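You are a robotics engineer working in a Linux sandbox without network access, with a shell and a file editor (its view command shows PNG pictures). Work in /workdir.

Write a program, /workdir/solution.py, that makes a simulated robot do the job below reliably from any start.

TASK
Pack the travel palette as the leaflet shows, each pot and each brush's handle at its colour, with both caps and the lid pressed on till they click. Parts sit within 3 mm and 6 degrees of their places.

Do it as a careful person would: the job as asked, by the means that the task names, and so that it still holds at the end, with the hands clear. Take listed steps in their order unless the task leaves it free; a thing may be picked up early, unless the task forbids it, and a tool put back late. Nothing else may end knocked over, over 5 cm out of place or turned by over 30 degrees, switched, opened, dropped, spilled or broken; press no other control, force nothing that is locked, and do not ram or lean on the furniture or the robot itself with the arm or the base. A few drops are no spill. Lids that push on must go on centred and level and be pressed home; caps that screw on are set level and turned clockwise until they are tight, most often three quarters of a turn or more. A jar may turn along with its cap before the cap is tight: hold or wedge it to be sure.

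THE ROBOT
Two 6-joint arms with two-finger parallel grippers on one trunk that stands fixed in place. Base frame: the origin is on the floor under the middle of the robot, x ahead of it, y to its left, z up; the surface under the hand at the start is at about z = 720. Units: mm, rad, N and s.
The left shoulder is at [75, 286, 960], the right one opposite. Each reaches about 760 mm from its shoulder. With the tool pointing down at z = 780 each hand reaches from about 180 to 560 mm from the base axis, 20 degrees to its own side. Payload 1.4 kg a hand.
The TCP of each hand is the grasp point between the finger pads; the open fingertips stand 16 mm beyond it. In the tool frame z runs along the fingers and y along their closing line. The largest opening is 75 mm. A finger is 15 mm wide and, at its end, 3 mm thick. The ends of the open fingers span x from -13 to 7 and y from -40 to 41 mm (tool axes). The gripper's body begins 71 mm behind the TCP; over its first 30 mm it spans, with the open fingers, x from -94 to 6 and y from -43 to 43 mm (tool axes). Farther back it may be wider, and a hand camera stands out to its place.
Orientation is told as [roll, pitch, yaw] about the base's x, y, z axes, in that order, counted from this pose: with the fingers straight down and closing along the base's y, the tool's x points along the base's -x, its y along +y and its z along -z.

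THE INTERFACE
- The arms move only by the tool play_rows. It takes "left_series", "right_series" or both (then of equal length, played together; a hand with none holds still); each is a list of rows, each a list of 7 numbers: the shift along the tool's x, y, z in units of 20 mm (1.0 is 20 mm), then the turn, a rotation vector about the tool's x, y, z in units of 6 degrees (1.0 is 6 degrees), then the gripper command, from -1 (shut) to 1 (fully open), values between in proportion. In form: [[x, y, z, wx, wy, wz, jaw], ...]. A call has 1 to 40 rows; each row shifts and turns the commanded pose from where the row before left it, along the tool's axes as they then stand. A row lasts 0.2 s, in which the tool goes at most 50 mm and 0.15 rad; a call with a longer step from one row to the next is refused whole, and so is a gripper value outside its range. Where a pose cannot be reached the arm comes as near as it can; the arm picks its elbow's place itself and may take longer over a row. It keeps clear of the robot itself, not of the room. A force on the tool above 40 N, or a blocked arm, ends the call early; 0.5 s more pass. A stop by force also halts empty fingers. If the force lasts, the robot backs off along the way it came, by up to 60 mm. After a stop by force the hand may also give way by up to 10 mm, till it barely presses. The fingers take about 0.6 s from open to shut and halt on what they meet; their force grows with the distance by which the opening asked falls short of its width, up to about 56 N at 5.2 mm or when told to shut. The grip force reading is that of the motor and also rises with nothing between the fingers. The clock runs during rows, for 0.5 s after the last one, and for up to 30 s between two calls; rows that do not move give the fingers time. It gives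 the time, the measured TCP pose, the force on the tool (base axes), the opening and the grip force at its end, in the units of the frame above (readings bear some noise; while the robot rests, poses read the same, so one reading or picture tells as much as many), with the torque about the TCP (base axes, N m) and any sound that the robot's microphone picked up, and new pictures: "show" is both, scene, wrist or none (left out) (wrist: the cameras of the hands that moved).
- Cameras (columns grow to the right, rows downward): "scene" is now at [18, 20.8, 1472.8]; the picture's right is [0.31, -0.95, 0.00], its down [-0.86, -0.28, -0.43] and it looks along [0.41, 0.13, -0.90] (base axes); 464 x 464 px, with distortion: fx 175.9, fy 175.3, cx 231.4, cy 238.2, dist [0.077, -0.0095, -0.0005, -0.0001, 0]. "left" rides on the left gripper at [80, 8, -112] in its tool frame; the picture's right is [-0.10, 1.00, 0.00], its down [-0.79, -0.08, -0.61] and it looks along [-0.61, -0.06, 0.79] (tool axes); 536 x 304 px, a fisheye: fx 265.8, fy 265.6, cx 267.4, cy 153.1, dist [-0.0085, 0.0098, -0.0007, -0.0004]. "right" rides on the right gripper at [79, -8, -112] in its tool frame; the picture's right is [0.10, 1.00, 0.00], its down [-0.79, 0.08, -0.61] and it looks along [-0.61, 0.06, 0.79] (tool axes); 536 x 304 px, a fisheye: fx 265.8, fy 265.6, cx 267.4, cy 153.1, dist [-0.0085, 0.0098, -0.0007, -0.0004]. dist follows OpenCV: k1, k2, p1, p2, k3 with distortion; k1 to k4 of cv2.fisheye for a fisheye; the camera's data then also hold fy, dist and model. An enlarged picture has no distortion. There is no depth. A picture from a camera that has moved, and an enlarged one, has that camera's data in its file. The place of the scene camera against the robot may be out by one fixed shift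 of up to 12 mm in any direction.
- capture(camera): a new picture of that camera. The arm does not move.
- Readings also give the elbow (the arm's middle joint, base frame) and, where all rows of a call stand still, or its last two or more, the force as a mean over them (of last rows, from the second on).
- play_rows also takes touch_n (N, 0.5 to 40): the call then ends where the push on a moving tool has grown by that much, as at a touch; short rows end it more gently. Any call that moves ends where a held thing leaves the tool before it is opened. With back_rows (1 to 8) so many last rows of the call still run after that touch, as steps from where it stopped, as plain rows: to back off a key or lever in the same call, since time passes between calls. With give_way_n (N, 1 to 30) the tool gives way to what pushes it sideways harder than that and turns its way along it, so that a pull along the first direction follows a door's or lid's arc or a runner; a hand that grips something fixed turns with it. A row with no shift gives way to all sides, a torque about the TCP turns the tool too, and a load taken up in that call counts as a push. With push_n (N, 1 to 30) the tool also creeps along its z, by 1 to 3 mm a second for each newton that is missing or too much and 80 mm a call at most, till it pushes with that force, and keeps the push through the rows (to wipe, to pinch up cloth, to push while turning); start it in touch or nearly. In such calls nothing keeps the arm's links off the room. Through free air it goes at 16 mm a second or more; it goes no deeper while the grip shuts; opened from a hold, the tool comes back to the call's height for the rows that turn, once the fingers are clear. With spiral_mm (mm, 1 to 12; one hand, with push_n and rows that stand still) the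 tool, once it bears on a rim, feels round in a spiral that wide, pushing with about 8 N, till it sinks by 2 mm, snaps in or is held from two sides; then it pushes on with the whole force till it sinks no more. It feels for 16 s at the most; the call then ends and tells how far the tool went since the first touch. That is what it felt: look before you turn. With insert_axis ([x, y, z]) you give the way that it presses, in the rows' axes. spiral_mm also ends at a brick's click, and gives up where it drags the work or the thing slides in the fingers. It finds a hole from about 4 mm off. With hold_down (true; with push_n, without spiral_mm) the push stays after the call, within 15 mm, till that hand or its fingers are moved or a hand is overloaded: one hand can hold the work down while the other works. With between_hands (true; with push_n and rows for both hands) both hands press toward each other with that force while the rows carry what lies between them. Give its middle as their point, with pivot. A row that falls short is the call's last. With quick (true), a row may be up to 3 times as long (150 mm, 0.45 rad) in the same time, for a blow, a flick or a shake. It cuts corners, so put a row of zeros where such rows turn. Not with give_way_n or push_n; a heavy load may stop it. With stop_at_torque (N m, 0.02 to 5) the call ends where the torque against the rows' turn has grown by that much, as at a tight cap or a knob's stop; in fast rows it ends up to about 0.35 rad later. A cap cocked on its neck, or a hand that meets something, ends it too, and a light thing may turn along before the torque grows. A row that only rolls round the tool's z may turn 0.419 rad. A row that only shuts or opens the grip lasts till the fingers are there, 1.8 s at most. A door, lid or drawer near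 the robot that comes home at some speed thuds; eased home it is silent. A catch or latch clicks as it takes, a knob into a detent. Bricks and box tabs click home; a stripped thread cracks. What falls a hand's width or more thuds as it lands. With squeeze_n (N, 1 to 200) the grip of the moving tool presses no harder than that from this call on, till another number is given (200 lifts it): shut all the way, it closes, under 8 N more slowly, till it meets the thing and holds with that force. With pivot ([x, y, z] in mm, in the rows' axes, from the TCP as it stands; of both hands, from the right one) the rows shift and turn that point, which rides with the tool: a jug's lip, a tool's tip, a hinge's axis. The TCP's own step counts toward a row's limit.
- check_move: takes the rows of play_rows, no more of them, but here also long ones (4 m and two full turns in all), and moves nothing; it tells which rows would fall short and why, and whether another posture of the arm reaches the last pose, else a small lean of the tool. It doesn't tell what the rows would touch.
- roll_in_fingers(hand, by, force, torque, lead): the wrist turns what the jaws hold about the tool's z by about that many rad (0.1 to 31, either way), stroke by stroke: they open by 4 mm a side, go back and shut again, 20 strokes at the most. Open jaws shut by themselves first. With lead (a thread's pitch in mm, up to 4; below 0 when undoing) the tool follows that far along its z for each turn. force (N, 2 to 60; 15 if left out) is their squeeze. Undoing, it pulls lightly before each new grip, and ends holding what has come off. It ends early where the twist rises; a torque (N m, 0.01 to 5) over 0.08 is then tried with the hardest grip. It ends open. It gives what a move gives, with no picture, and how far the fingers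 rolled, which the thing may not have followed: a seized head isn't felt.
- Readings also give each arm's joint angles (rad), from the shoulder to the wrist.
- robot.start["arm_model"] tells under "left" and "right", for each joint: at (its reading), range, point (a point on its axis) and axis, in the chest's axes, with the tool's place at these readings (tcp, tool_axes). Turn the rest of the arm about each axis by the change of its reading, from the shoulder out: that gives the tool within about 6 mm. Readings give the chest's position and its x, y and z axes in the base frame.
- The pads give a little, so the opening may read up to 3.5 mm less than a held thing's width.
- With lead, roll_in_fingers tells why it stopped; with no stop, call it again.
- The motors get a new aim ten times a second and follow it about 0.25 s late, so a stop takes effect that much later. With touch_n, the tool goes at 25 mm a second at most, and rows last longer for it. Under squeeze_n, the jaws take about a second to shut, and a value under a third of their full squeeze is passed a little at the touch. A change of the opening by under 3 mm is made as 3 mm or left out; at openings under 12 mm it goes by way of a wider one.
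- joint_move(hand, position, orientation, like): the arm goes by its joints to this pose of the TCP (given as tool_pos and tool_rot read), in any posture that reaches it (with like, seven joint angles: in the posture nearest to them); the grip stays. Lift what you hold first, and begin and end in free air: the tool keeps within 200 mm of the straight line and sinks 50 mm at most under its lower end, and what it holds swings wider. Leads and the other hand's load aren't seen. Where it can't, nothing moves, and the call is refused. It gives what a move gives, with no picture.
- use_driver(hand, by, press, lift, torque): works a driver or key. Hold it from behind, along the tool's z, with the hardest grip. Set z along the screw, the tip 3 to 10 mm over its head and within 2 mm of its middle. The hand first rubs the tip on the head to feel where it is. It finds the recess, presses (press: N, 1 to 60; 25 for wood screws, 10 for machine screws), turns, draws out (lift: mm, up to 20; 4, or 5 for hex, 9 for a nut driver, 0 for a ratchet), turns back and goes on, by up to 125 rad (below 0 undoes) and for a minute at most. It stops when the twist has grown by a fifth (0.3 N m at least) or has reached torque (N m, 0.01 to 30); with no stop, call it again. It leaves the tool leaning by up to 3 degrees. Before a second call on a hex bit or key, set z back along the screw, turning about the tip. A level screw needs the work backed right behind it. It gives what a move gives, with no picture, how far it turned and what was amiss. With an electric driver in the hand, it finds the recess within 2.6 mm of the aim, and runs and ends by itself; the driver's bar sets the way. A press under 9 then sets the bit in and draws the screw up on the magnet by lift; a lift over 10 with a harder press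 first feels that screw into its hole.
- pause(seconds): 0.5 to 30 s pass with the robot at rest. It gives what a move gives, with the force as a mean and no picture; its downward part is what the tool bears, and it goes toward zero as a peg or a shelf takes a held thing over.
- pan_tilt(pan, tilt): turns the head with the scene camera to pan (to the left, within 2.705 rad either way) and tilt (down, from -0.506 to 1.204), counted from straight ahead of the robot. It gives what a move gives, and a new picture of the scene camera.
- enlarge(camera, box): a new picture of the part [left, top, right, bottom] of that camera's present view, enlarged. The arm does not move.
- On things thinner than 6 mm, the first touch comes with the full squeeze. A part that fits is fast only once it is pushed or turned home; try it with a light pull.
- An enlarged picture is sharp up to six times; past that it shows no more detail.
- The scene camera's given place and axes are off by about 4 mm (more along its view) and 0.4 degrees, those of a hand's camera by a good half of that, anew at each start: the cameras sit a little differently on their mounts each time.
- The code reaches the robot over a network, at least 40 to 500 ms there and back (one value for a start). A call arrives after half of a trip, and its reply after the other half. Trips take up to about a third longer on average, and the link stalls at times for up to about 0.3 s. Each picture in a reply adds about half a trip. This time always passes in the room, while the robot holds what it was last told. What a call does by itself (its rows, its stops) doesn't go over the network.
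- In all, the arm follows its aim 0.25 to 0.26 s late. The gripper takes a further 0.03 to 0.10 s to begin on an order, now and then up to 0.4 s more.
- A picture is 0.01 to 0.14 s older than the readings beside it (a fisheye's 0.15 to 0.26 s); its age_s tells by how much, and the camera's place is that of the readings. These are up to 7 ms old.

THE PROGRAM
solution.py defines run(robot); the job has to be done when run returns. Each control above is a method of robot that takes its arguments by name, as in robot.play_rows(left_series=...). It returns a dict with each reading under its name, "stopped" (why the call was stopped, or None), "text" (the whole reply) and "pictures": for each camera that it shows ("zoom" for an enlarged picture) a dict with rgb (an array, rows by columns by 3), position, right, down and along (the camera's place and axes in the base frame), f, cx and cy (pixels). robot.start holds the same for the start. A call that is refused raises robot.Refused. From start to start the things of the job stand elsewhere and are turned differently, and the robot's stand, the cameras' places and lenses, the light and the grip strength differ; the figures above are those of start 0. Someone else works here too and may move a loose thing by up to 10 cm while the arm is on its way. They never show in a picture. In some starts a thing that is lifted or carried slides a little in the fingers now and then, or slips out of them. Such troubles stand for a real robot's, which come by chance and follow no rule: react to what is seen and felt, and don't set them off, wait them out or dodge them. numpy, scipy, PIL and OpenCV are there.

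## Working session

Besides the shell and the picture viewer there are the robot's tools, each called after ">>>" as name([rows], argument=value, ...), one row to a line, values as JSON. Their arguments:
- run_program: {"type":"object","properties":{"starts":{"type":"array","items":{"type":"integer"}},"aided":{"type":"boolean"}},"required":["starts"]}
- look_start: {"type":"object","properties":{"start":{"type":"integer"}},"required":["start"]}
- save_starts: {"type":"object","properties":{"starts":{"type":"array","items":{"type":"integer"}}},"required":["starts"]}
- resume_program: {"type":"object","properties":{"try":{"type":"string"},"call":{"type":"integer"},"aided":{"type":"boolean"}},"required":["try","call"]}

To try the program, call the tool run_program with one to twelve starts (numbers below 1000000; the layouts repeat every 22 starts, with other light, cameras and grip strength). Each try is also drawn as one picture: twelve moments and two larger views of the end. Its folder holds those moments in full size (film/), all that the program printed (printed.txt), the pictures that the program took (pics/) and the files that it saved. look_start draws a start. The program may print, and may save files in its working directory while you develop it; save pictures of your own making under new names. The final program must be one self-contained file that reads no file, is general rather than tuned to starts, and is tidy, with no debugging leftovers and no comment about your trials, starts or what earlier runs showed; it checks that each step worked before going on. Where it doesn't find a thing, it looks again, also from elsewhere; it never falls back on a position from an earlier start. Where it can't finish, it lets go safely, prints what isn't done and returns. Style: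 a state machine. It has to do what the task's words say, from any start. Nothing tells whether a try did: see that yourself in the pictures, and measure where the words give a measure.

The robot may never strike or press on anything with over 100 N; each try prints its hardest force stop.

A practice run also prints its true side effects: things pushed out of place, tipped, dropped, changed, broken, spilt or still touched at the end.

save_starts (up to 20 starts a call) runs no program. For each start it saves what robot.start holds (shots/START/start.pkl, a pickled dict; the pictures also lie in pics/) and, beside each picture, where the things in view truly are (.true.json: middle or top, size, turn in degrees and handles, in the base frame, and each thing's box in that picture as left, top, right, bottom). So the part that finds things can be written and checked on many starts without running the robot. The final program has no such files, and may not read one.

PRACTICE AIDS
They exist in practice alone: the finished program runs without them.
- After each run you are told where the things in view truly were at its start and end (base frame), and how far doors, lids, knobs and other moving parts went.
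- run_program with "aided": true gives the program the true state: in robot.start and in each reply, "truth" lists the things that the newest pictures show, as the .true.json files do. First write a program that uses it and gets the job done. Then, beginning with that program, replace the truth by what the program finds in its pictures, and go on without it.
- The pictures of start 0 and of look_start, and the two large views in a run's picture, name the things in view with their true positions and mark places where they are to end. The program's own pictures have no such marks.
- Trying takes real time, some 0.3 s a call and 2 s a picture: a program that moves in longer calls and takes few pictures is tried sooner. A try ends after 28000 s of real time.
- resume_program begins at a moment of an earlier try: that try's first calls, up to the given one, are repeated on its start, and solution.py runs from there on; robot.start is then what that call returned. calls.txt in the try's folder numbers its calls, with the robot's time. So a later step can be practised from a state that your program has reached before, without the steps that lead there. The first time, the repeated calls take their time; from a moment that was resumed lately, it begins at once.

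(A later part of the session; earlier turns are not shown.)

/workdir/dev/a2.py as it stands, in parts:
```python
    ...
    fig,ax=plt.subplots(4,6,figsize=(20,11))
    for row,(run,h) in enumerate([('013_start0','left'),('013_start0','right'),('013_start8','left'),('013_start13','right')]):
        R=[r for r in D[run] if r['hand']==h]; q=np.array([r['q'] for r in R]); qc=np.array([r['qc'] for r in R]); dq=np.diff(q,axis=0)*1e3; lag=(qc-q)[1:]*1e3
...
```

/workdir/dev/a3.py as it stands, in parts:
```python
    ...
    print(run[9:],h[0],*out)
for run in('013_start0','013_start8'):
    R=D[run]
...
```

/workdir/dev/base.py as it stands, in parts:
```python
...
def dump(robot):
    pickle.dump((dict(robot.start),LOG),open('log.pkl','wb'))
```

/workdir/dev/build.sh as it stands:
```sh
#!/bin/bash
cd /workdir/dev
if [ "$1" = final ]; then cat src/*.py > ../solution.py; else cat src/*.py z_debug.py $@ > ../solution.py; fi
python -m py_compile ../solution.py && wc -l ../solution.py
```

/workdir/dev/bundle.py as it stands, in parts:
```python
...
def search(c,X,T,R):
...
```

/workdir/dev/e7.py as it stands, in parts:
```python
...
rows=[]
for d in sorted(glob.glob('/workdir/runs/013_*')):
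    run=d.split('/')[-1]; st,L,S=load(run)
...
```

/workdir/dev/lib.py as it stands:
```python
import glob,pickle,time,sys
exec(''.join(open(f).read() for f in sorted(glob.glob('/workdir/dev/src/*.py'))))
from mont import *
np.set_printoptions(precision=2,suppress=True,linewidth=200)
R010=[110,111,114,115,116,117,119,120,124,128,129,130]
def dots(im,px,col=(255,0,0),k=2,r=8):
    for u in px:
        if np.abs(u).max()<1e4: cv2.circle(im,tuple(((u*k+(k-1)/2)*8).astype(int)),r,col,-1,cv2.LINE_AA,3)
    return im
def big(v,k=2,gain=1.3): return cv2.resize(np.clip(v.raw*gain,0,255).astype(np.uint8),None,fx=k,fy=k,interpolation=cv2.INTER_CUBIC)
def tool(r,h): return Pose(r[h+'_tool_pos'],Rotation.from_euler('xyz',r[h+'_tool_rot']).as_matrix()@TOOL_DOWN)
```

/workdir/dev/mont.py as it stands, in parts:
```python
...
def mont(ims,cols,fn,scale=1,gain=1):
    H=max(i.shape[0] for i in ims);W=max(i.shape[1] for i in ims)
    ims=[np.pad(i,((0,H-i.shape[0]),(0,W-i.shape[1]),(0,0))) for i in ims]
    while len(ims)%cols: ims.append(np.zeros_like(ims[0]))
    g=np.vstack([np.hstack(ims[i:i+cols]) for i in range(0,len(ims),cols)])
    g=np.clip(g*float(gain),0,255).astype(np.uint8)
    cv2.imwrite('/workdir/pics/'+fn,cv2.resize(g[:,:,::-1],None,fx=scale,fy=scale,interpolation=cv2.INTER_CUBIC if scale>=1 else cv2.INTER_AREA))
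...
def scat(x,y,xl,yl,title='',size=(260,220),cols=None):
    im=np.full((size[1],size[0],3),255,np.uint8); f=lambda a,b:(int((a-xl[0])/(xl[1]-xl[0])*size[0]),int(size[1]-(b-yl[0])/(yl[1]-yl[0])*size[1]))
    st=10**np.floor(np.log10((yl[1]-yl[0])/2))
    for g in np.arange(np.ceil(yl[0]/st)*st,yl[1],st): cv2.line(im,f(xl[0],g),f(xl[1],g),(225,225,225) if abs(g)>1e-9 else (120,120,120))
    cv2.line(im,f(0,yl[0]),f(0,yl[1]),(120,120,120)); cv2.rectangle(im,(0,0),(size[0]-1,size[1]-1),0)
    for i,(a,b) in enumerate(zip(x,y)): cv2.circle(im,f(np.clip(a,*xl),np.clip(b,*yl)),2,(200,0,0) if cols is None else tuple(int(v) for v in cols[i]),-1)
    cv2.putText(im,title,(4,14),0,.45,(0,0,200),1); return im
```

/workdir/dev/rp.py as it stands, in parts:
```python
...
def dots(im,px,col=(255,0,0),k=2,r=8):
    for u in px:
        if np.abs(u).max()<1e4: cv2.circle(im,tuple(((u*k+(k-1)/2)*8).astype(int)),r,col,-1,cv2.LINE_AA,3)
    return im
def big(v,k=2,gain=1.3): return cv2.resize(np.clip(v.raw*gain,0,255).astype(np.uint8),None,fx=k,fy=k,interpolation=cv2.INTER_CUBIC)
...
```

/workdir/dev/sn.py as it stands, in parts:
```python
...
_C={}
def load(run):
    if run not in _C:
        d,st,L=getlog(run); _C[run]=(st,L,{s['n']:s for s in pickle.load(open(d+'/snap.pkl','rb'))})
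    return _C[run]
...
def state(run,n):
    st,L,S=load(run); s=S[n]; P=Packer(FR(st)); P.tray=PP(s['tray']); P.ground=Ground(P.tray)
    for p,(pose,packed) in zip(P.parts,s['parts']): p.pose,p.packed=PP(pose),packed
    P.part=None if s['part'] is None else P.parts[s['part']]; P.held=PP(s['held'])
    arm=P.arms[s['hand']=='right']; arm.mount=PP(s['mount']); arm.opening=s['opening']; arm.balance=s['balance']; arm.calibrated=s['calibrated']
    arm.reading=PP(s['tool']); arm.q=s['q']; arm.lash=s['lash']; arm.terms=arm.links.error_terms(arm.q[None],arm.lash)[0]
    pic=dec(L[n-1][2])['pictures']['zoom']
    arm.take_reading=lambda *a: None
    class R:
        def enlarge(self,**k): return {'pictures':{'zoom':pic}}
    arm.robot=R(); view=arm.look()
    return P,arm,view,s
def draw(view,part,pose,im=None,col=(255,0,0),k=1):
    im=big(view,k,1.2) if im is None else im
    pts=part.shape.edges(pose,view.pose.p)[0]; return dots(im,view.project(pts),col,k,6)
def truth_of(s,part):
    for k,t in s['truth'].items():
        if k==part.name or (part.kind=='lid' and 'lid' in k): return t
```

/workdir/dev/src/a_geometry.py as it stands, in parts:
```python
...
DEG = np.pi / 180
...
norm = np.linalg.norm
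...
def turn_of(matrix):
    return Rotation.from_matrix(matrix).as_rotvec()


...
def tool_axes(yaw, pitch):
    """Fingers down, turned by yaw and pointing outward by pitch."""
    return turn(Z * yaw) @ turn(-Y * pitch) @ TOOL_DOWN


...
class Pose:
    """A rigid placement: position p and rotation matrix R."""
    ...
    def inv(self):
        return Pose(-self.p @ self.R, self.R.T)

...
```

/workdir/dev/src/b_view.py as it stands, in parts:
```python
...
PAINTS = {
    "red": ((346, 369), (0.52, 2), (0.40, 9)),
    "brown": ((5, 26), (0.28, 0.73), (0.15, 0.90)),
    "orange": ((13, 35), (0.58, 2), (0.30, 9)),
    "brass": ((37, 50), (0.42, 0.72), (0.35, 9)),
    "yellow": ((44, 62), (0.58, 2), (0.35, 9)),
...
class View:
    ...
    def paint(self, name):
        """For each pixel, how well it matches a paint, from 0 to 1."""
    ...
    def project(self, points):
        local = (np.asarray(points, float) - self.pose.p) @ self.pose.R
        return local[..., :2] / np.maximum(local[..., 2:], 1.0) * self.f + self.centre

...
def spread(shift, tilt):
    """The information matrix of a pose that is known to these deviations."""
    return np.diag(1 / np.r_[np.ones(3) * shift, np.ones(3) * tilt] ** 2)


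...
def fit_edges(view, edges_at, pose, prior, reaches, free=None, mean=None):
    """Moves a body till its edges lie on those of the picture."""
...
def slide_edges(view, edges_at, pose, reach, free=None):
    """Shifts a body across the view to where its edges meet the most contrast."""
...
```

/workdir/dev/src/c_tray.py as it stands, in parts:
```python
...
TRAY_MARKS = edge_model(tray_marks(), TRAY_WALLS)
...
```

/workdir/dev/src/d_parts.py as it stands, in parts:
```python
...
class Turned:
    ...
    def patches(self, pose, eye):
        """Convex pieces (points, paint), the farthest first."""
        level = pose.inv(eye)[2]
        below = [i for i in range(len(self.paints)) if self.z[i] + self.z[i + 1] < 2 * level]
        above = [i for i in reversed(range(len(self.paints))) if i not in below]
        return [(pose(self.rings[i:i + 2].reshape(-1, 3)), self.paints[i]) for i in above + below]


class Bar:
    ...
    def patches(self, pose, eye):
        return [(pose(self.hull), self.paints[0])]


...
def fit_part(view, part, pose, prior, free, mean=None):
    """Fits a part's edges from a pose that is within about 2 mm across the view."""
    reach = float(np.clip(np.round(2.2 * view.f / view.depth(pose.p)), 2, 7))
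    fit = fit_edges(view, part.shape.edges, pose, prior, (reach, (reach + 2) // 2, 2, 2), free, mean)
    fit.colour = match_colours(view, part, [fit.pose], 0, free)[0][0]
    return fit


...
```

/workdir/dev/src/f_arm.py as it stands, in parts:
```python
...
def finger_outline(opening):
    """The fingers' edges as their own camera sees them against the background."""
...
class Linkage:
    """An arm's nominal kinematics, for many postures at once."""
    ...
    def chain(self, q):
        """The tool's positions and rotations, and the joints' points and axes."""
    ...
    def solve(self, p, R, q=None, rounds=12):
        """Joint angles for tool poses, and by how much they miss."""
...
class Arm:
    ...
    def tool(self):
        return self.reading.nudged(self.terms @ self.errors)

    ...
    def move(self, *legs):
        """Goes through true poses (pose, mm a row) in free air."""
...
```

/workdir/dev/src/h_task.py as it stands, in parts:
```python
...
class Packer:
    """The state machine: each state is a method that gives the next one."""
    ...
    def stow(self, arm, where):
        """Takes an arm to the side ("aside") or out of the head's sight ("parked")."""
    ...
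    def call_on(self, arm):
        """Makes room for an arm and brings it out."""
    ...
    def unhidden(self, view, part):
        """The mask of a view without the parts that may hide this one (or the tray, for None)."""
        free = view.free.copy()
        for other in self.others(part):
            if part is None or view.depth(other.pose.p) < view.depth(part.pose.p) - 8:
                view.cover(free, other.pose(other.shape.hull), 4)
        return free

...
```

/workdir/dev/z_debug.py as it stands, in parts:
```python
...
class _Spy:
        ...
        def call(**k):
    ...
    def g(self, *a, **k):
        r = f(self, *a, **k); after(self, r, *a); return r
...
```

```bash
cd /workdir/dev; cat > e8.py <<'E'
from sn import *
import sn,collections
H=collections.defaultdict(list)
for d in sorted(glob.glob('/workdir/runs/013_*')):
    run=d.split('/')[-1]; st,L,S=load(run)
    for n,s in S.items():
        w=s['where'][-1]
        if w=='calibrate': continue
        P,arm,v,s=state(run,n); part=P.part
        pose=arm.tool@P.held if w=='inspect' else part.pose
        if pose is None: continue
        free=v.free if w=='inspect' else P.unhidden(v,part)
        f=max([fit_part(v,part,p,spread(4,.05),free) for p in [pose,slide_edges(v,part.shape.edges,pose,12,free)]],key=lambda f:f.support)
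        if f.support<.65: continue
        lab_=np.zeros(v.free.shape,np.uint8); paints=sorted(set(part.shape.paints))
        for pts,pa in part.shape.patches(f.pose,v.pose.p): cv2.fillConvexPoly(lab_,cv2.convexHull(v.project(pts).astype(np.int32)),paints.index(pa)+1)
        for i,pa in enumerate(paints):
            m=cv2.erode(np.uint8(lab_==i+1)&free,np.ones((3,3)))>0
            if m.sum()>30:
                mid=np.mean(PAINTS[pa][0]) if PAINTS[pa][0] else 180
                H[(pa,part.kind if pa==part.paint else 'other')].append([np.median((v.hue[m]-mid+180)%360-180+mid),np.median(v.saturation[m]),np.median(v.brightness[m]),v.paint(pa)[m].mean()])
    sn._C.clear()
for k,v in sorted(H.items()):
    a=np.percentile(np.array(v),[0,5,50,95,100],axis=0); print('%-18s'%('%s %s'%k),len(v),'h',a[:,0].round(),'s',a[:,1],'v',a[:,2],'m',a[:3,3])
ims=[]
for run,n in (('013_start13',379),('013_start8',495)):
    P,arm,v,s=state(run,n); ims.append(lab(big(v,1),str(n)))
L7=[n for n,s in load('013_start7')[2].items() if s['hand']=='right'][:4]
for n in L7:
    P,arm,v,s=state('013_start7',n); im=big(v,1); dots(im,v.project(finger_outline(arm.opening)(arm.tool,0)[0]),(255,0,0),1,6); dots(im,v.project(TRAY_MARKS(P.tray,v.pose.p)[0]),(0,255,0),1,5); ims.append(lab(im,str(n)))
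mont(ims,3,'m.png')
E
OMP_NUM_THREADS=1 python e8.py
```

```text
azure lid          9 h [218. 218. 218. 219. 219.] s [0.65 0.65 0.68 0.7  0.7 ] v [0.8  0.85 1.08 1.11 1.11] m [0.94 0.95 0.97]
black brush        9 h [30. 30. 39. 43. 43.] s [0.03 0.03 0.07 0.1  0.1 ] v [0.3  0.31 0.36 0.38 0.38] m [0.71 0.72 0.76]
black pot          81 h [ 19.  21.  47. 253. 317.] s [0.02 0.04 0.07 0.15 0.2 ] v [0.09 0.13 0.18 0.32 0.35] m [0.66 0.73 0.92]
blue cap           10 h [232. 232. 233. 234. 234.] s [0.72 0.73 0.75 0.78 0.78] v [0.52 0.52 0.85 1.06 1.09] m [0.9  0.93 1.  ]
blue pot           48 h [232. 232. 232. 234. 234.] s [0.62 0.64 0.79 0.82 0.82] v [0.53 0.59 0.82 1.19 1.31] m [0.81 0.84 0.95]
brass other        16 h [41. 42. 42. 43. 44.] s [0.45 0.46 0.5  0.54 0.54] v [0.78 0.79 0.93 1.07 1.14] m [0.7  0.72 0.78]
brown pot          37 h [12. 13. 14. 16. 17.] s [0.48 0.49 0.62 0.7  0.7 ] v [0.24 0.29 0.38 0.52 0.62] m [0.56 0.61 0.88]
green pot          82 h [ 97.  99. 102. 103. 104.] s [0.43 0.44 0.61 0.68 0.69] v [0.33 0.35 0.46 0.68 0.73] m [0.65 0.7  0.93]
orange brush       12 h [21. 22. 22. 23. 23.] s [0.78 0.78 0.81 0.82 0.82] v [0.93 1.02 1.29 1.4  1.41] m [0.86 0.86 0.92]
orange pot         62 h [26. 28. 29. 31. 31.] s [0.64 0.72 0.8  0.87 0.89] v [0.4  0.42 0.61 1.07 1.12] m [0.45 0.61 0.82]
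purple brush       10 h [314. 314. 315. 317. 317.] s [0.49 0.5  0.52 0.54 0.55] v [0.53 0.54 0.63 0.69 0.69] m [0.85 0.86 0.88]
red pot            89 h [358. 358. 360. 362. 362.] s [0.6  0.64 0.71 0.86 0.91] v [0.43 0.47 0.73 1.09 1.24] m [0.51 0.54 0.87]
white cap          15 h [37. 37. 39. 44. 44.] s [0.04 0.04 0.05 0.06 0.07] v [0.67 0.7  0.97 1.33 1.48] m [0.81 0.83 1.  ]
white other        397 h [ 9. 21. 40. 76. 99.] s [0.01 0.04 0.11 0.26 0.39] v [0.36 0.49 0.81 1.07 1.34] m [0.01 0.34 0.92]
white pot          28 h [38. 39. 41. 45. 46.] s [0.05 0.05 0.07 0.09 0.1 ] v [0.47 0.49 0.66 1.14 1.26] m [0.5  0.57 0.89]
yellow pot         44 h [47. 49. 51. 52. 52.] s [0.75 0.79 0.87 0.94 0.94] v [0.47 0.51 0.71 1.16 1.35] m [0.67 0.77 0.95]
```

View /workdir/pics/m.png

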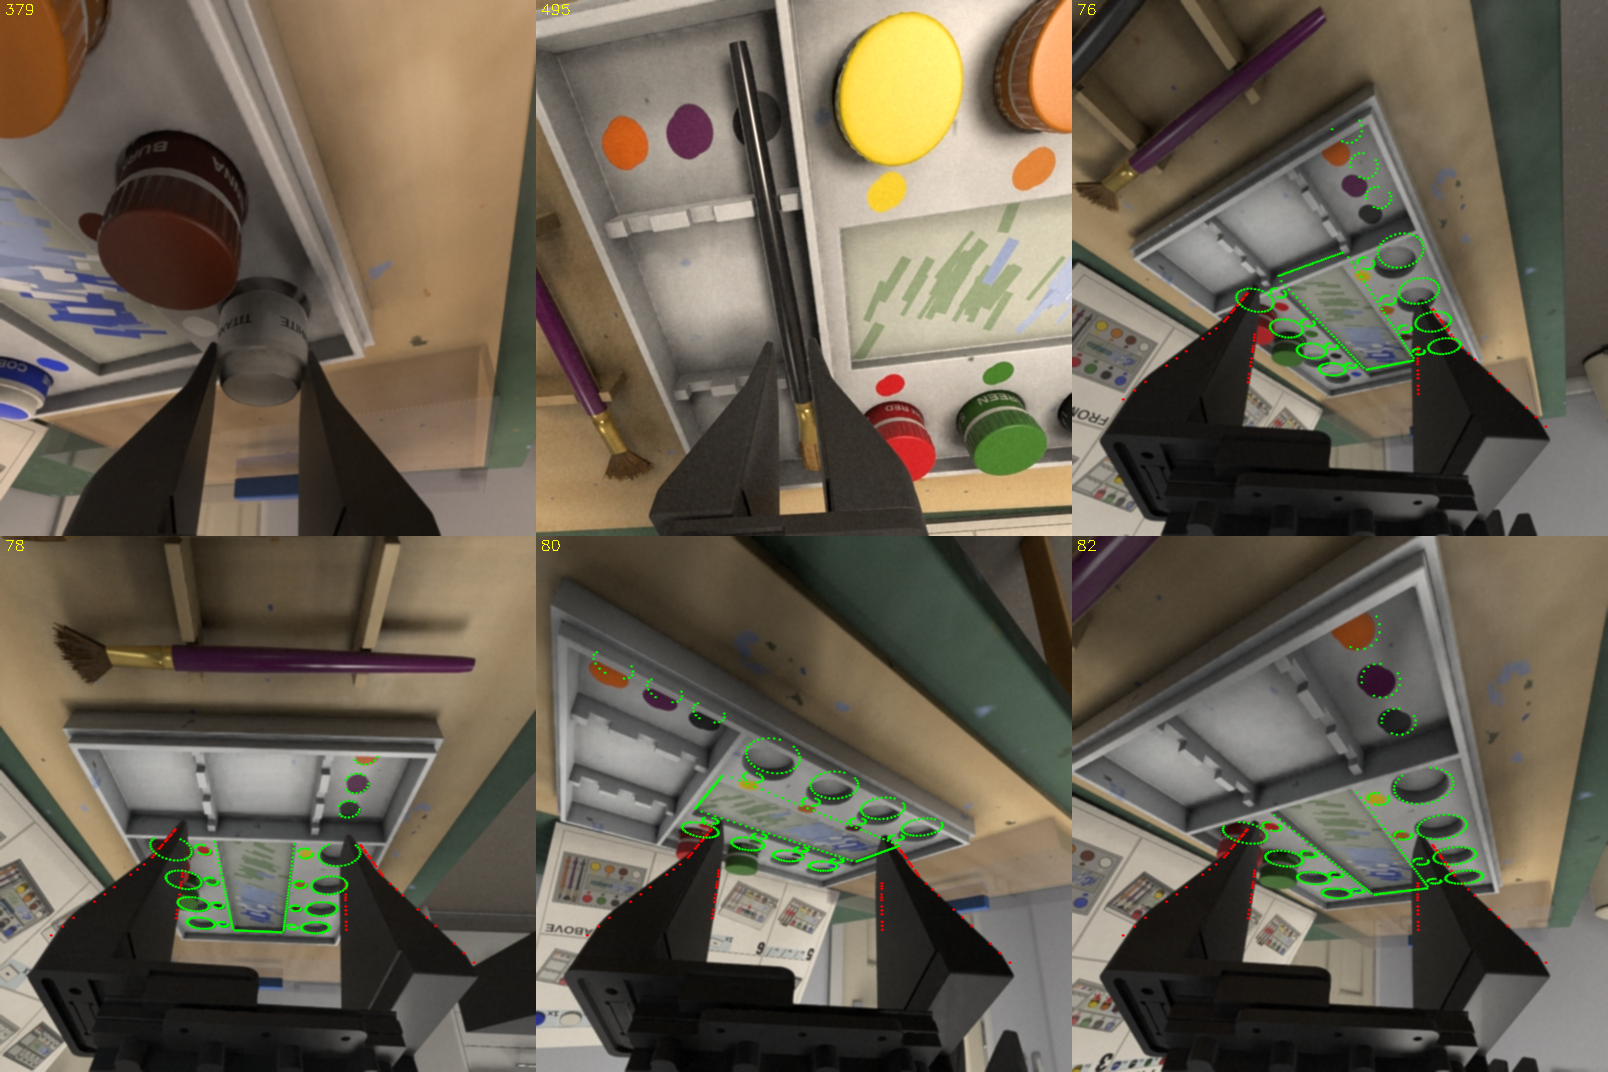

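```bash
cd /workdir/dev; cat > e9.py <<'E'
from sn import *
import sn
ims=[]
for d in sorted(glob.glob('/workdir/runs/013_*')):
    run=d.split('/')[-1]; st,L,S=load(run)
    for hand in ('left','right'):
        ns=[n for n,s in S.items() if s['hand']==hand and s['where'][-1]=='calibrate'][:4]; out=[]
        for n in ns:
            P,arm,v,s=state(run,n); g=arm.given_mount
            tool=v.pose@g.inv
            outline,ev=finger_outline(arm.opening),np.ones_like(v.free)
            start=slide_edges(v,outline,tool,14,ev); fit=fit_edges(v,outline,start,spread(3,.002),(6,4,2,2),ev,tool)
            out.append('%.2f%s'%(fit.support,tool.inv(fit.pose.p).round(1)))
            if run=='013_start7' and hand=='right' and len(ims)<2: ims.append(dots(big(v,2,2.0),v.project(outline(fit.pose,0)[0]),(255,0,0),2,8)[500:])
        print(run[4:],hand[0],arm.opening,*out)
    sn._C.clear()
mont(ims,1,'m.png')
E
OMP_NUM_THREADS=1 python e9.py
```

```text
start0 l 75.0 1.00[-2.5 -0.3  2.3] 0.97[-2.5 -0.3  2.1] 0.99[-2.6 -0.3  2.3] 0.96[-2.5 -0.3  2.1]
start0 r 75.0 0.99[-0.3  1.5  3.7] 0.97[-0.3  1.5  3.7] 0.99[-0.3  1.5  3.7] 0.99[-0.3  1.5  3.7]
start1 l 75.0 0.96[-1.1 -2.1  3.2] 0.97[-1.2 -2.1  3.2] 1.00[-1.2 -2.1  3.4] 0.99[-1.2 -2.1  3.1]
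start1 r 75.0 1.00[-0.2 -2.1  0.1] 1.00[-0.1 -2.2 -0.1] 1.00[-0.2 -2.1  0.1] 1.00[-0.2 -2.1  0.1]
start10 l 74.9 0.94[-1.9 -0.2 -1.1] 0.94[-1.8 -0.3 -1.2] 0.96[-1.8 -0.2 -1.3] 0.93[-1.8 -0.3 -1.5]
start10 r 74.9 0.99[-0.7 -2.5  2.2] 0.96[-0.7 -2.4  2. ] 0.96[-0.7 -2.4  2.2] 0.97[-0.7 -2.5  2.2]
start13 l 75.0 0.99[ 3.6  1.6 -1. ] 1.00[ 3.6  1.6 -0.8] 0.99[ 3.6  1.6 -0.9] 0.96[ 3.5  1.6 -1. ]
start13 r 75.0 1.00[-2.2 -2.3 -2.7] 0.99[-2.2 -2.4 -2.9] 1.00[-2.2 -2.3 -2.7] 0.96[-2.3 -2.3 -2.6]
start19 l 74.9 0.99[-0.3  0.2  1.6] 1.00[-0.3  0.2  1.5] 0.99[-0.3  0.2  1.6] 0.99[-0.3  0.2  1.6]
start19 r 74.9 1.00[0.3 1.6 2.1] 1.00[0.3 1.6 2. ] 1.00[0.3 1.6 2.1] 0.99[0.3 1.6 2.1]
start20 l 75.0 0.99[ 0.9 -0.3  1.2] 0.99[ 0.9 -0.3  1. ] 0.97[ 1.  -0.3  0.9] 0.99[ 0.8 -0.3  1.1]
start20 r 75.0 0.92[-1.1 -0.3  1.1] 0.94[-1.2 -0.2  1.3] 0.93[-1.1 -0.3  1.1] 0.96[-1.2 -0.2  1.3]
start4 l 74.9 0.97[-0.1 -0.8  2. ] 0.99[-0.1 -0.8  1.9] 0.94[-0.  -0.8  1.9] 0.99[-0.  -0.8  1.8]
start4 r 74.9 1.00[ 0.3  2.  -0.9] 1.00[ 0.3  2.  -0.9] 1.00[ 0.3  2.  -0.9] 1.00[ 0.3  2.  -0.9]
start5 l 74.9
start5 r 75.0 0.96[ 0.5 -2.   0.9] 0.97[ 0.5 -2.   0.8] 0.97[ 0.5 -2.   0.9] 0.97[ 0.4 -2.   0.9]
start7 l 75.0 1.00[-1.  -3.1  1.9] 1.00[-0.9 -3.1  1.8] 0.97[-0.9 -3.1  1.8] 0.99[-1.  -3.1  1.8]
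start7 r 75.0 0.99[-2.2 -0.7  8.2] 0.97[-2.2 -0.7  8.4] 0.99[-2.2 -0.7  8.2] 0.61[ 1.7 -3.   1.4]
start8 l 75.1 0.99[-2.8 -4.6  4.8] 0.99[-2.8 -4.6  4.9] 1.00[-2.8 -4.6  4.9] 1.00[-2.8 -4.6  4.8]
start8 r 75.1 0.97[ 0.4 -2.2 -0.8] 0.97[ 0.5 -2.2 -0.9] 0.97[ 0.4 -2.2 -0.9] 0.93[ 0.4 -2.3 -0.7]
```

View /workdir/pics/m.png

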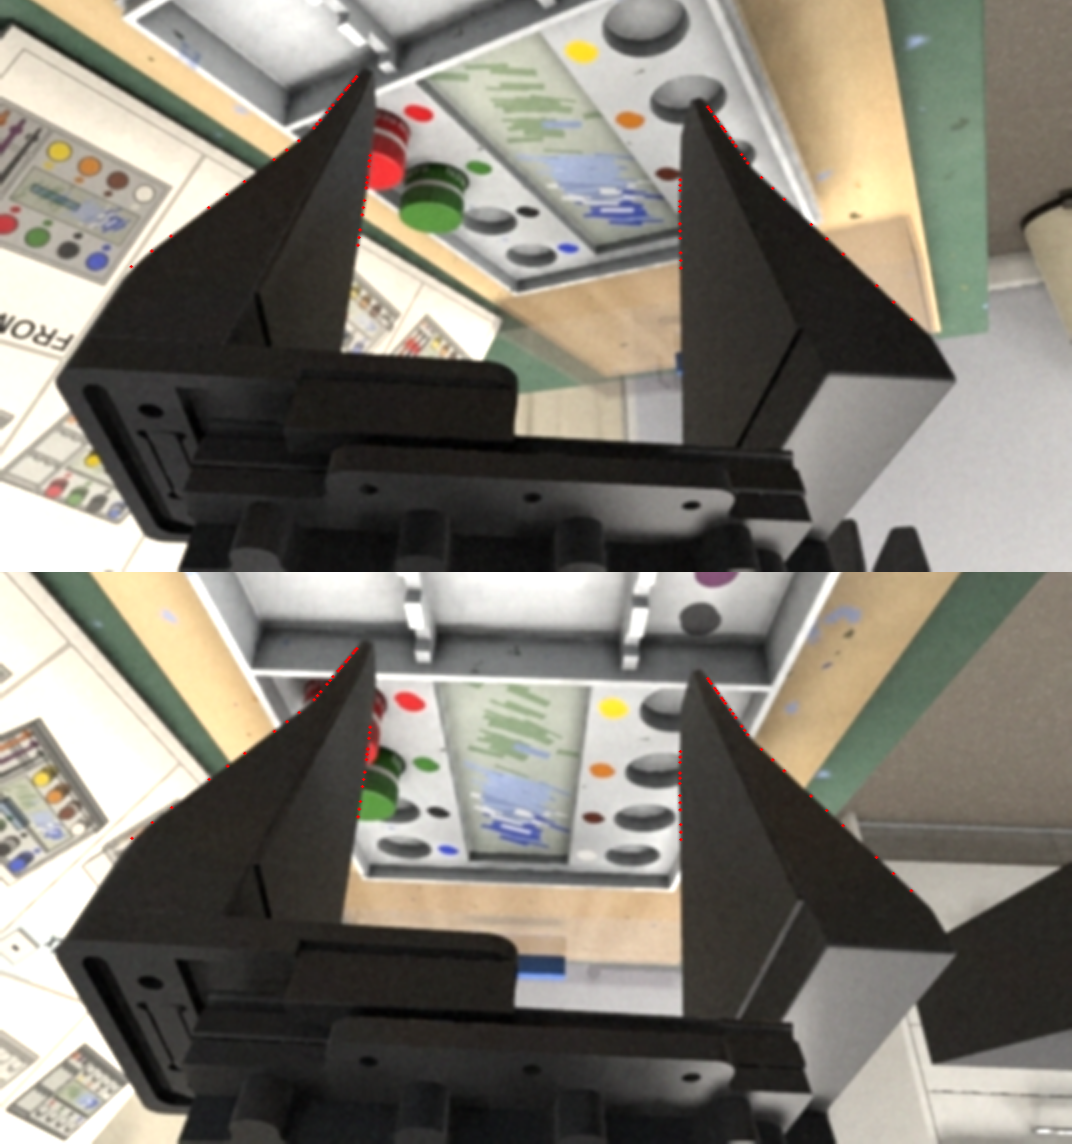

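```bash
cd /workdir/dev
cat > x2.py <<'E'


def run(robot):
    rng = np.random.default_rng(1); P = Packer(robot); out = []
    for arm in P.arms: P.stow(arm, "parked")
    for arm in P.arms[::-1]:
        P.call_on(arm) if False else None
        arm.move((Pose([300, arm.side * 440, 930], tool_axes(arm.side * 30 * DEG, 0)), 45))
        k = 0
        while k < (450 if arm.hand == 'right' else 150):
            p = np.array([rng.uniform(130, 340), arm.side * rng.uniform(-250, 350), rng.uniform(745, 900)])
            R = tool_axes(rng.uniform(-np.pi, np.pi), rng.uniform(-50, 50) * DEG)
            q, miss = arm.links.solve(p[None], R[None], rounds=20)
            if miss[0] > 1 or q[0, 2] < 0.4 or np.minimum(q - arm.links.limits[:, 0], arm.links.limits[:, 1] - q).min() < 0.05: continue
            qs = arm.q + np.linspace(0, 1, 17)[1:, None] * (q - arm.q)
            ps, Rs, _, _ = arm.links.chain(qs); last = arm.command; rows = []
            for a, b in zip(ps, Rs):
                step, last = last.inv @ Pose(a, b), Pose(a, b)
                rows.append([float(v) for v in (*step.p / 20, *turn_of(step.R) / (6 * DEG), 1.0 if k % 2 else 0.2)])
            try: r = robot.check_move(**{arm.hand + '_series': rows})
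            except robot.Refused as e: r = {'text': 'REFUSED ' + str(e)}
            out.append((arm.hand, qs, rows[0][6], {a: b for a, b in r.items() if a != 'pictures'})); k += 1
        arm.move((Pose([30, arm.side * 590, 950], tool_axes(arm.side * 90 * DEG, 0)), 45))
    pickle.dump((dict(robot.start), out), open('probe.pkl', 'wb'))
E
./build.sh x2.py
```

```text
1692 ../solution.py
```

>>> run_program(starts=[13])

```text
start 13: the program ran to its end; ended at 271 s after 606 calls; force stops 0; side effects: none; picture: runs/015_start13/film.png
truly, at the start (base frame, mm): cobalt blue pot middle [350.0, -265.0, 745.0], turned -90.0 degrees; lamp black pot middle [534.0, -335.0, 747.0], turned 95.0 degrees; sap green pot middle [415.0, -332.0, 747.0], turned -90.0 degrees; cadmium red pot middle [480.0, -265.0, 747.0], turned -90.0 degrees; titanium white pot middle [350.0, -332.0, 745.0], turned -90.0 degrees; burnt sienna pot middle [415.0, -265.0, 747.0], turned -90.0 degrees; raw sienna pot middle [543.0, -252.0, 747.0], turned -91.0 degrees; lemon yellow pot middle [480.0, -332.0, 747.0], turned -90.0 degrees; short flat brush middle [408.0, -166.0, 749.0], turned -90.0 degrees; fan blender brush middle [407.0, -119.0, 749.0], turned -90.0 degrees; sable brush middle [408.0, -211.0, 749.0], turned -90.0 degrees; blue pot cap middle [285.0, -265.0, 735.0], turned -90.0 degrees; white pot cap middle [285.0, -332.0, 735.0], turned -90.0 degrees; travel palette lid middle [415.0, 395.0, 753.0], turned 0.0 degrees; palette tray middle [415.0, 80.0, 742.0], turned -90.0 degrees; palette board middle [415.0, 80.0, 735.0], turned -90.0 degrees
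truly, at the end (base frame, mm): cobalt blue pot middle [350.0, -265.0, 745.0], turned -90.0 degrees; lamp black pot middle [534.0, -335.0, 747.0], turned 95.0 degrees; sap green pot middle [415.0, -332.0, 747.0], turned -90.0 degrees; cadmium red pot middle [480.0, -265.0, 747.0], turned -90.0 degrees; titanium white pot middle [350.0, -332.0, 745.0], turned -90.0 degrees; burnt sienna pot middle [415.0, -265.0, 747.0], turned -90.0 degrees; raw sienna pot middle [543.0, -252.0, 747.0], turned -91.0 degrees; lemon yellow pot middle [480.0, -332.0, 747.0], turned -90.0 degrees; short flat brush middle [408.0, -166.0, 749.0], turned -90.0 degrees; fan blender brush middle [407.0, -119.0, 749.0], turned -90.0 degrees; sable brush middle [408.0, -211.0, 749.0], turned -90.0 degrees; blue pot cap middle [285.0, -265.0, 735.0], turned -90.0 degrees; white pot cap middle [285.0, -332.0, 735.0], turned -90.0 degrees; travel palette lid middle [415.0, 395.0, 753.0], turned 0.0 degrees
```

```bash
cd /workdir/dev; cat > e10.py <<'E'
from lib import *
import re,collections
st,out=pickle.load(open('/workdir/runs/015_start13/probe.pkl','rb'))
print(out[0][3]); 
bad=[o for o in out if 'body' in o[3]['text']]; print(len(bad),len(out)); print(bad[0][3]); print(bad[1][3]['text'])
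print(collections.Counter(re.sub(r'[\d.\-]+','N',o[3]['text'])[:110] for o in out).most_common(8))
E
python e10.py
```

```text
{'stopped': None, 'text': 'every row is in reach', 'every row is in reach': ''}
259 600
{'stopped': None, 'text': "right hand would fall short: row 12, 13, 14, 15, 16 (row 12: the arm would meet the robot's body; short by 6.0 mm and 0.087 rad; no clear posture reaches the last pose from here)", 'right hand would fall short': "row 12, 13, 14, 15, 16 (row 12: the arm would meet the robot's body; short by 6.0 mm and 0.087 rad; no clear posture reaches the last pose from here)"}
right hand would fall short: row 16 (row 16: the arm would meet the robot's body; short by 27.0 mm and 0.052 rad; no clear posture reaches the last pose from here)
[('every row is in reach', 341), ("right hand would fall short: row N (row N: the arm would meet the robot's body; short by N mm and N rad; no cl", 55), ("right hand would fall short: row N, N (row N: the arm would meet the robot's body; short by N mm and N rad; no", 50), ("right hand would fall short: row N, N, N (row N: the arm would meet the robot's body; short by N mm and N rad;", 40), ("right hand would fall short: row N, N, N, N (row N: the arm would meet the robot's body; short by N mm and N r", 23), ("left hand would fall short: row N (row N: the arm would meet the robot's body; short by N mm and N rad; no cle", 18), ("left hand would fall short: row N, N (row N: the arm would meet the robot's body; short by N mm and N rad; no ", 17), ("right hand would fall short: row N, N, N, N, N (row N: the arm would meet the robot's body; short by N mm and ", 11)]
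```

```bash
cd /workdir/dev; cat > e10.py <<'E'
from lib import *
import re,collections
from scipy.optimize import minimize
st,out=pickle.load(open('/workdir/runs/015_start13/probe.pkl','rb'))
Ls={h:Linkage(st,h) for h in('left','right')}
PT=[];Yb=[];Q=[]
for h,qs,jaw,r in out:
    m=re.search(r'row (\d+): the arm would meet',r['text']); k=int(m[1])-1 if m else 16
    if not m and 'every' not in r['text']: print(r['text']); continue
    idx=[i for i in (k-3,k-2,k-1,k) if 0<=i<16]
    p,R,pt,ax=Ls[h].chain(qs[idx]); s=1 if h=='left' else -1
    cam=p+R@np.array([80,8*s,-112.]); body=p+R@np.array([-60,0,-85.]); mid=p+R@np.array([0,0,-100.])
    P=np.stack([p,cam,body,mid,pt[:,5],pt[:,4],pt[:,3],pt[:,2]],1)*[1,s,1]
    PT+=list(P); Yb+=[i==k for i in idx]; Q+=list(qs[idx])
PT=np.array(PT);Yb=np.array(Yb);Q=np.array(Q); names='tcp cam body mid j6 j5 j4 elbow'.split()
col=[(220,0,0) if b else (150,200,150) for b in Yb]; o=np.argsort(Yb); col=np.array(col)[o]
ims=[scat(PT[o,i,1],PT[o,i,0],(-400,400),(-100,400),names[i]+' y,x',(400,250),col) for i in (0,1,2,4,5,6)]+[scat(PT[o,i,2],PT[o,i,0],(700,1300),(-100,400),names[i]+' z,x',(400,250),col) for i in (1,4,6)]
mont(ims,3,'m.png')
def clear(v):
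    hx,hy,x0=v[:3]; r=v[3:11]
    d=np.linalg.norm(np.maximum(np.abs(PT[:,:,:2]-[x0,0])-[hx,hy],0),axis=2)
    return (d-r).min(1)
f=lambda v:np.mean(np.log1p(np.exp(np.clip(clear(v)*np.where(Yb,1,-1)/4,-30,30))))
best=min((minimize(f,np.r_[40,hy,0,[60]*8]+np.random.randn(11)*10,method='Powell') for hy in (20,100,200,250)),key=lambda r:r.fun); print(best.fun,best.x)
c=clear(best.x); print('bad clear',np.percentile(c[Yb],[50,90,97,100]),'ok',np.percentile(c[~Yb],[0,2,10]))
for i in np.flatnonzero(Yb&(c>15))[:12]: print(c[i].round(),Q[i],PT[i,[0,1,6]].round().ravel())
E
python e10.py
```

```text
0.654342329496318 [  60.55  198.07  -16.7   151.98  -32.42   95.2    65.53   51.51 -412.26   18.07   73.99]
bad clear [  4.15  28.58  47.07 123.61] ok [-62.44 -21.96   4.7 ]
21.0 [-0.06 -0.5   2.62  1.03  1.53 -1.23] [ 176.  342.  874.  151.  423.  983.  194.  309. 1116.]
17.0 [ 1.14  0.65  1.83  0.43  1.51 -0.24] [ 224.  -56.  771.  213.   49.  860.  218.  -42. 1015.]
72.0 [-1.05  0.1   2.28  1.01  1.39  0.24] [ 174.  420.  870.  141.  380.  998.  188.  525. 1089.]
24.0 [ 0.62  0.23  2.77  0.28  2.29 -1.28] [255. 333. 815. 249. 320. 952. 202. 198. 983.]
16.0 [ 1.05  0.51  2.54  0.09  2.03 -0.99] [255. 173. 744. 249. 213. 876. 175.  99. 952.]
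47.0 [-0.59  0.28  2.39  0.89  1.29  0.48] [ 204.  317.  830.  185.  307.  966.  273.  444. 1023.]
16.0 [-0.27 -0.05  2.69  0.64  1.25  1.07] [ 204.  248.  822.  185.  214.  955.  230.  348. 1037.]
32.0 [ 0.44  0.17  2.58  0.55  1.75 -0.62] [ 210.  291.  791.  187.  337.  919.  253.  210. 1015.]
15.0 [ 1.12  0.87  1.55  0.47  0.97 -1.14] [ 211. -149.  757.  308.  -60.  798.  248.  -86.  988.]
16.0 [ 1.25  0.96  1.09  1.25  1.77 -0.76] [ 247.  -72.  828.  273.  -30.  956.  210. -157. 1051.]
23.0 [ 1.25  1.14  1.22  1.48  1.94 -0.41] [ 227.   38.  795.  230.   16.  931.  209. -151.  940.]
26.0 [ 1.07  0.62  1.99  1.    1.89 -0.49] [227. 147. 811. 230. 156. 948. 229.  -6. 995.]
```

View /workdir/pics/m.png

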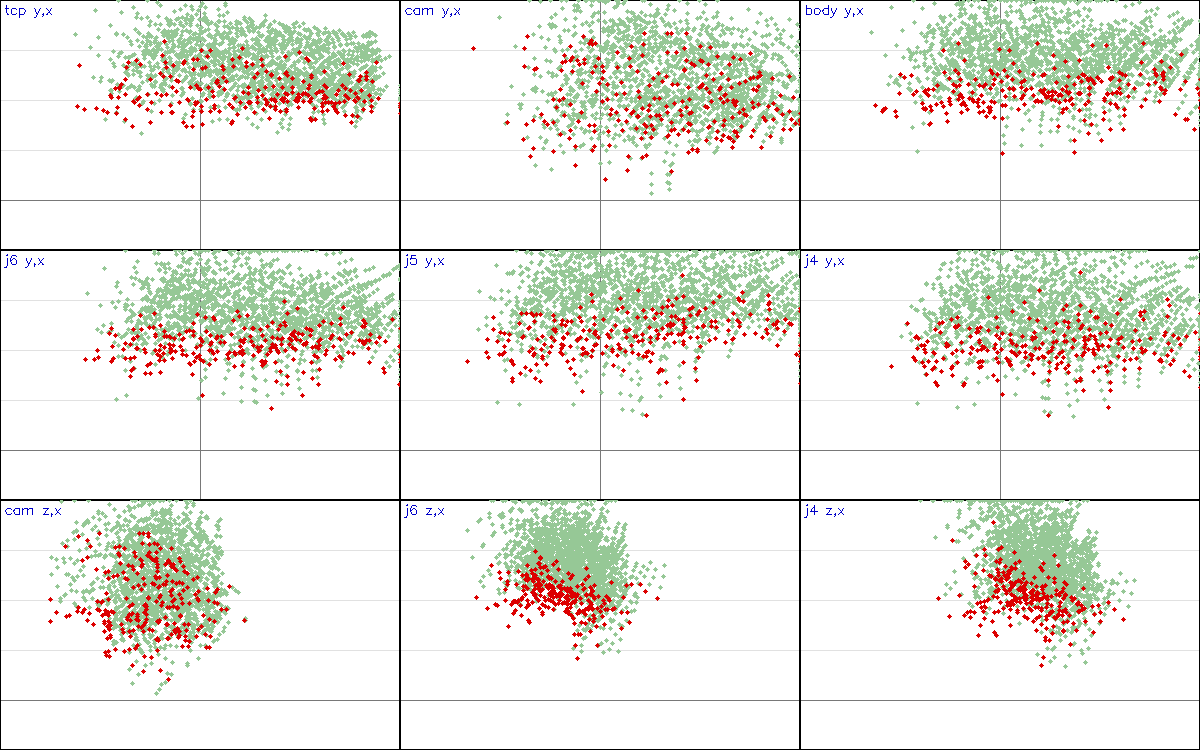

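```bash
cd /workdir/dev; cat > e11.py <<'E'
from lib import *
import re
from scipy.optimize import minimize
st,out=pickle.load(open('/workdir/runs/015_start13/probe.pkl','rb'))
Ls={h:Linkage(st,h) for h in('left','right')}
PT=[];Yb=[];Q=[]
for h,qs,jaw,r in out:
    m=re.search(r'row (\d+): the arm would meet',r['text']); k=int(m[1])-1 if m else 16
    idx=[i for i in (k-2,k-1,k) if 0<=i<16]
    p,R,pt,ax=Ls[h].chain(qs[idx]); s=1 if h=='left' else -1
    T=lambda *v:p+R@np.array(v,float)
    P=np.stack([p,T(80,8*s,-112),T(-60,45,-85),T(-60,-45,-85),T(0,45,-85),T(0,-45,-85),T(-40,0,-130),pt[:,5],pt[:,4],pt[:,3],(pt[:,2]+pt[:,3])/2,pt[:,2]],1)*[1,s,1]
    PT+=list(P); Yb+=[i==k for i in idx]; Q+=list(qs[idx])
PT=np.array(PT);Yb=np.array(Yb);Q=np.array(Q); names='tcp cam b1 b2 b3 b4 mid j6 j5 j4 fore elbow'.split()
def dist(v):
    x1,hy,z0,z1=v[:4]
    return np.linalg.norm(np.maximum(np.stack([PT[...,0]-x1,np.abs(PT[...,1])-hy,np.maximum(z0-PT[...,2],PT[...,2]-z1)],-1),0),axis=2)
clear=lambda v:(dist(v)-v[4:]).min(1)
f=lambda v:np.mean(np.log1p(np.exp(np.clip(clear(v)*np.where(Yb,1,-1)/4,-30,30))))+1e-6*np.sum((v[4:]-50)**2)
rs=sorted((minimize(f,np.r_[x1,340,z0,z1,[50]*12]+np.random.randn(16)*8,method='Powell') for x1 in (100,150) for z0 in (700,850) for z1 in (900,960,1020)),key=lambda r:r.fun)
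for b in rs[:3]: print(round(b.fun,3),b.x.round())
best=rs[0]; c=clear(best.x); print('bad clear',np.percentile(c[Yb],[50,90,97,100]),'ok',np.percentile(c[~Yb],[0,2,10]))
print(np.bincount((dist(best.x)-best.x[4:]).argmin(1)[Yb],minlength=12),names)
for i in np.flatnonzero(Yb&(c>15))[:12]: print(c[i].round(),Q[i],PT[i,[0,1,9]].round().ravel())
E
python e11.py
```

```text
0.31 [161. 434. 829. 855.  38.  16.  35.  34.  29.  32.  50.  46.  45.  50.  50.  50.]
0.31 [160. 433. 829. 854.  39.  17.  36.  35.  30.  33.  50.  47.  53.  50.  50.  50.]
0.31 [162. 438. 828. 856.  36.  15.  34.  33.  27.  30.  49.  45.  44.  50.  50.  50.]
bad clear [-7.   10.76 26.62 77.33] ok [-16.69  -7.91   5.67]
[108  23  51  17  30  23   6   0   1   0   0   0] ['tcp', 'cam', 'b1', 'b2', 'b3', 'b4', 'mid', 'j6', 'j5', 'j4', 'fore', 'elbow']
22.0 [ 0.6  -0.51  2.48  1.18  1.61 -1.05] [ 180.  271.  912.  193.  347. 1027.  175.  222. 1150.]
25.0 [-0.35 -0.61  2.56  1.17  1.48  1.61] [ 198.  289.  906.  215.  220. 1024.  171.  341. 1141.]
19.0 [ 1.27 -0.68  2.89  0.74  2.1  -1.8 ] [ 214.  211.  874.  224.  212. 1012.   86.  218. 1066.]
67.0 [ 0.11 -0.54  2.44  0.9   1.88  0.36] [ 238.  317.  926.  126.  275.  994.  194.  285. 1163.]
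57.0 [-0.17 -0.6   2.44  0.97  1.52 -0.07] [ 218.  323.  930.  105.  322. 1010.  181.  321. 1172.]
16.0 [ 1.04  0.47  1.97  0.58  1.22 -1.23] [ 225.  -18.  803.  307.   63.  879.  233.    4. 1047.]
58.0 [ 0.73 -0.54  2.58  0.56  1.86  0.26] [ 244.  185.  903.  124.  232.  952.  157.  214. 1128.]
15.0 [-1.1  -0.33  2.74  0.97  1.    1.08] [ 205.  316.  885.  195.  306. 1022.  124.  428. 1068.]
25.0 [ 0.93 -0.61  2.84  0.98  2.17 -1.46] [ 214.  311.  889.  221.  307. 1026.  119.  221. 1074.]
43.0 [ 0.86 -0.47  2.46  1.32  1.88 -0.67] [ 169.  290.  935.  160.  331. 1067.  157.  187. 1151.]
22.0 [ 1.16  0.5   1.82  0.8   1.54 -1.01] [ 229.   -6.  825.  284.   59.  934.  208.  -36. 1067.]
77.0 [ 0.47 -0.64  2.4   0.98  1.85  0.28] [ 226.  253.  950.  104.  266. 1014.  161.  248. 1185.]
```

```bash
cd /workdir/dev
cat > e6.py <<'E'
from sn import *
ims=[]
for run,ns in (('013_start0',(439,442,477,481,497,535)),('013_start8',None)):
    S=load(run)[2]
    if ns is None: ns=[n for n,s in S.items() if s['part']==9][:]; print([(n,S[n]['where'][-1]) for n in ns]); ns=ns[-3:]
    for n in ns:
        n=min(S,key=lambda k:abs(k-n))
        P,arm,v,s=state(run,n); part=P.part; w=s['where'][-1]
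        pose=arm.tool@P.held if w=='inspect' else part.pose
        f=max([fit_part(v,part,p,spread(4,.05),v.free) for p in [pose,slide_edges(v,part.shape.edges,pose,12,v.free)]],key=lambda f:f.support)
        c=v.project(f.pose.p).astype(int); im=draw(v,part,f.pose,k=3)
        im=np.pad(im,((300,300),(300,300),(0,0)))[c[1]*3+300-270:c[1]*3+300+180,c[0]*3+300-225:c[0]*3+300+225]
        print(run,n,w,f.pose.p-P.tray.p,np.array(truth_of(s,part)['centre'])-s['truth']['palette tray']['centre']+[0,0,13],f.support)
        ims.append(lab(im,'%d %s'%(n,w)))
mont(ims,3,'m.png')
E
python e6.py
```

```text
013_start0 438 approach [-159.74 -417.49    8.56] [-159. -418.    6.] 1.0
013_start0 441 grasp [-159.52 -417.16    7.39] [-159. -418.    6.] 0.9821428571428571
013_start0 477 inspect [-77.81 122.56  68.95] [-77. 122.  67.] 0.918918918918919
013_start0 481 inspect [-75.37 122.15  47.33] [-73. 122.  45.] 0.8918918918918919
013_start0 498 verify [-74.26 123.64  37.92] [-74. 122.  35.] 0.8571428571428571
013_start0 536 verify [ 76.47 122.22  37.97] [ 75. 122.  35.] 0.8148148148148148
[(425, 'approach'), (427, 'approach'), (430, 'grasp'), (439, 'inspect'), (443, 'inspect'), (466, 'verify')]
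013_start8 439 inspect [ 77.06 121.12  63.95] [ 77. 120.  62.] 0.9444444444444444
013_start8 443 inspect [ 76.95 123.16  48.14] [ 77. 124.  47.] 0.8888888888888888
013_start8 466 verify [ 68.92 126.09  32.19] [ 69. 125.  36.] 0.37777777777777777
```

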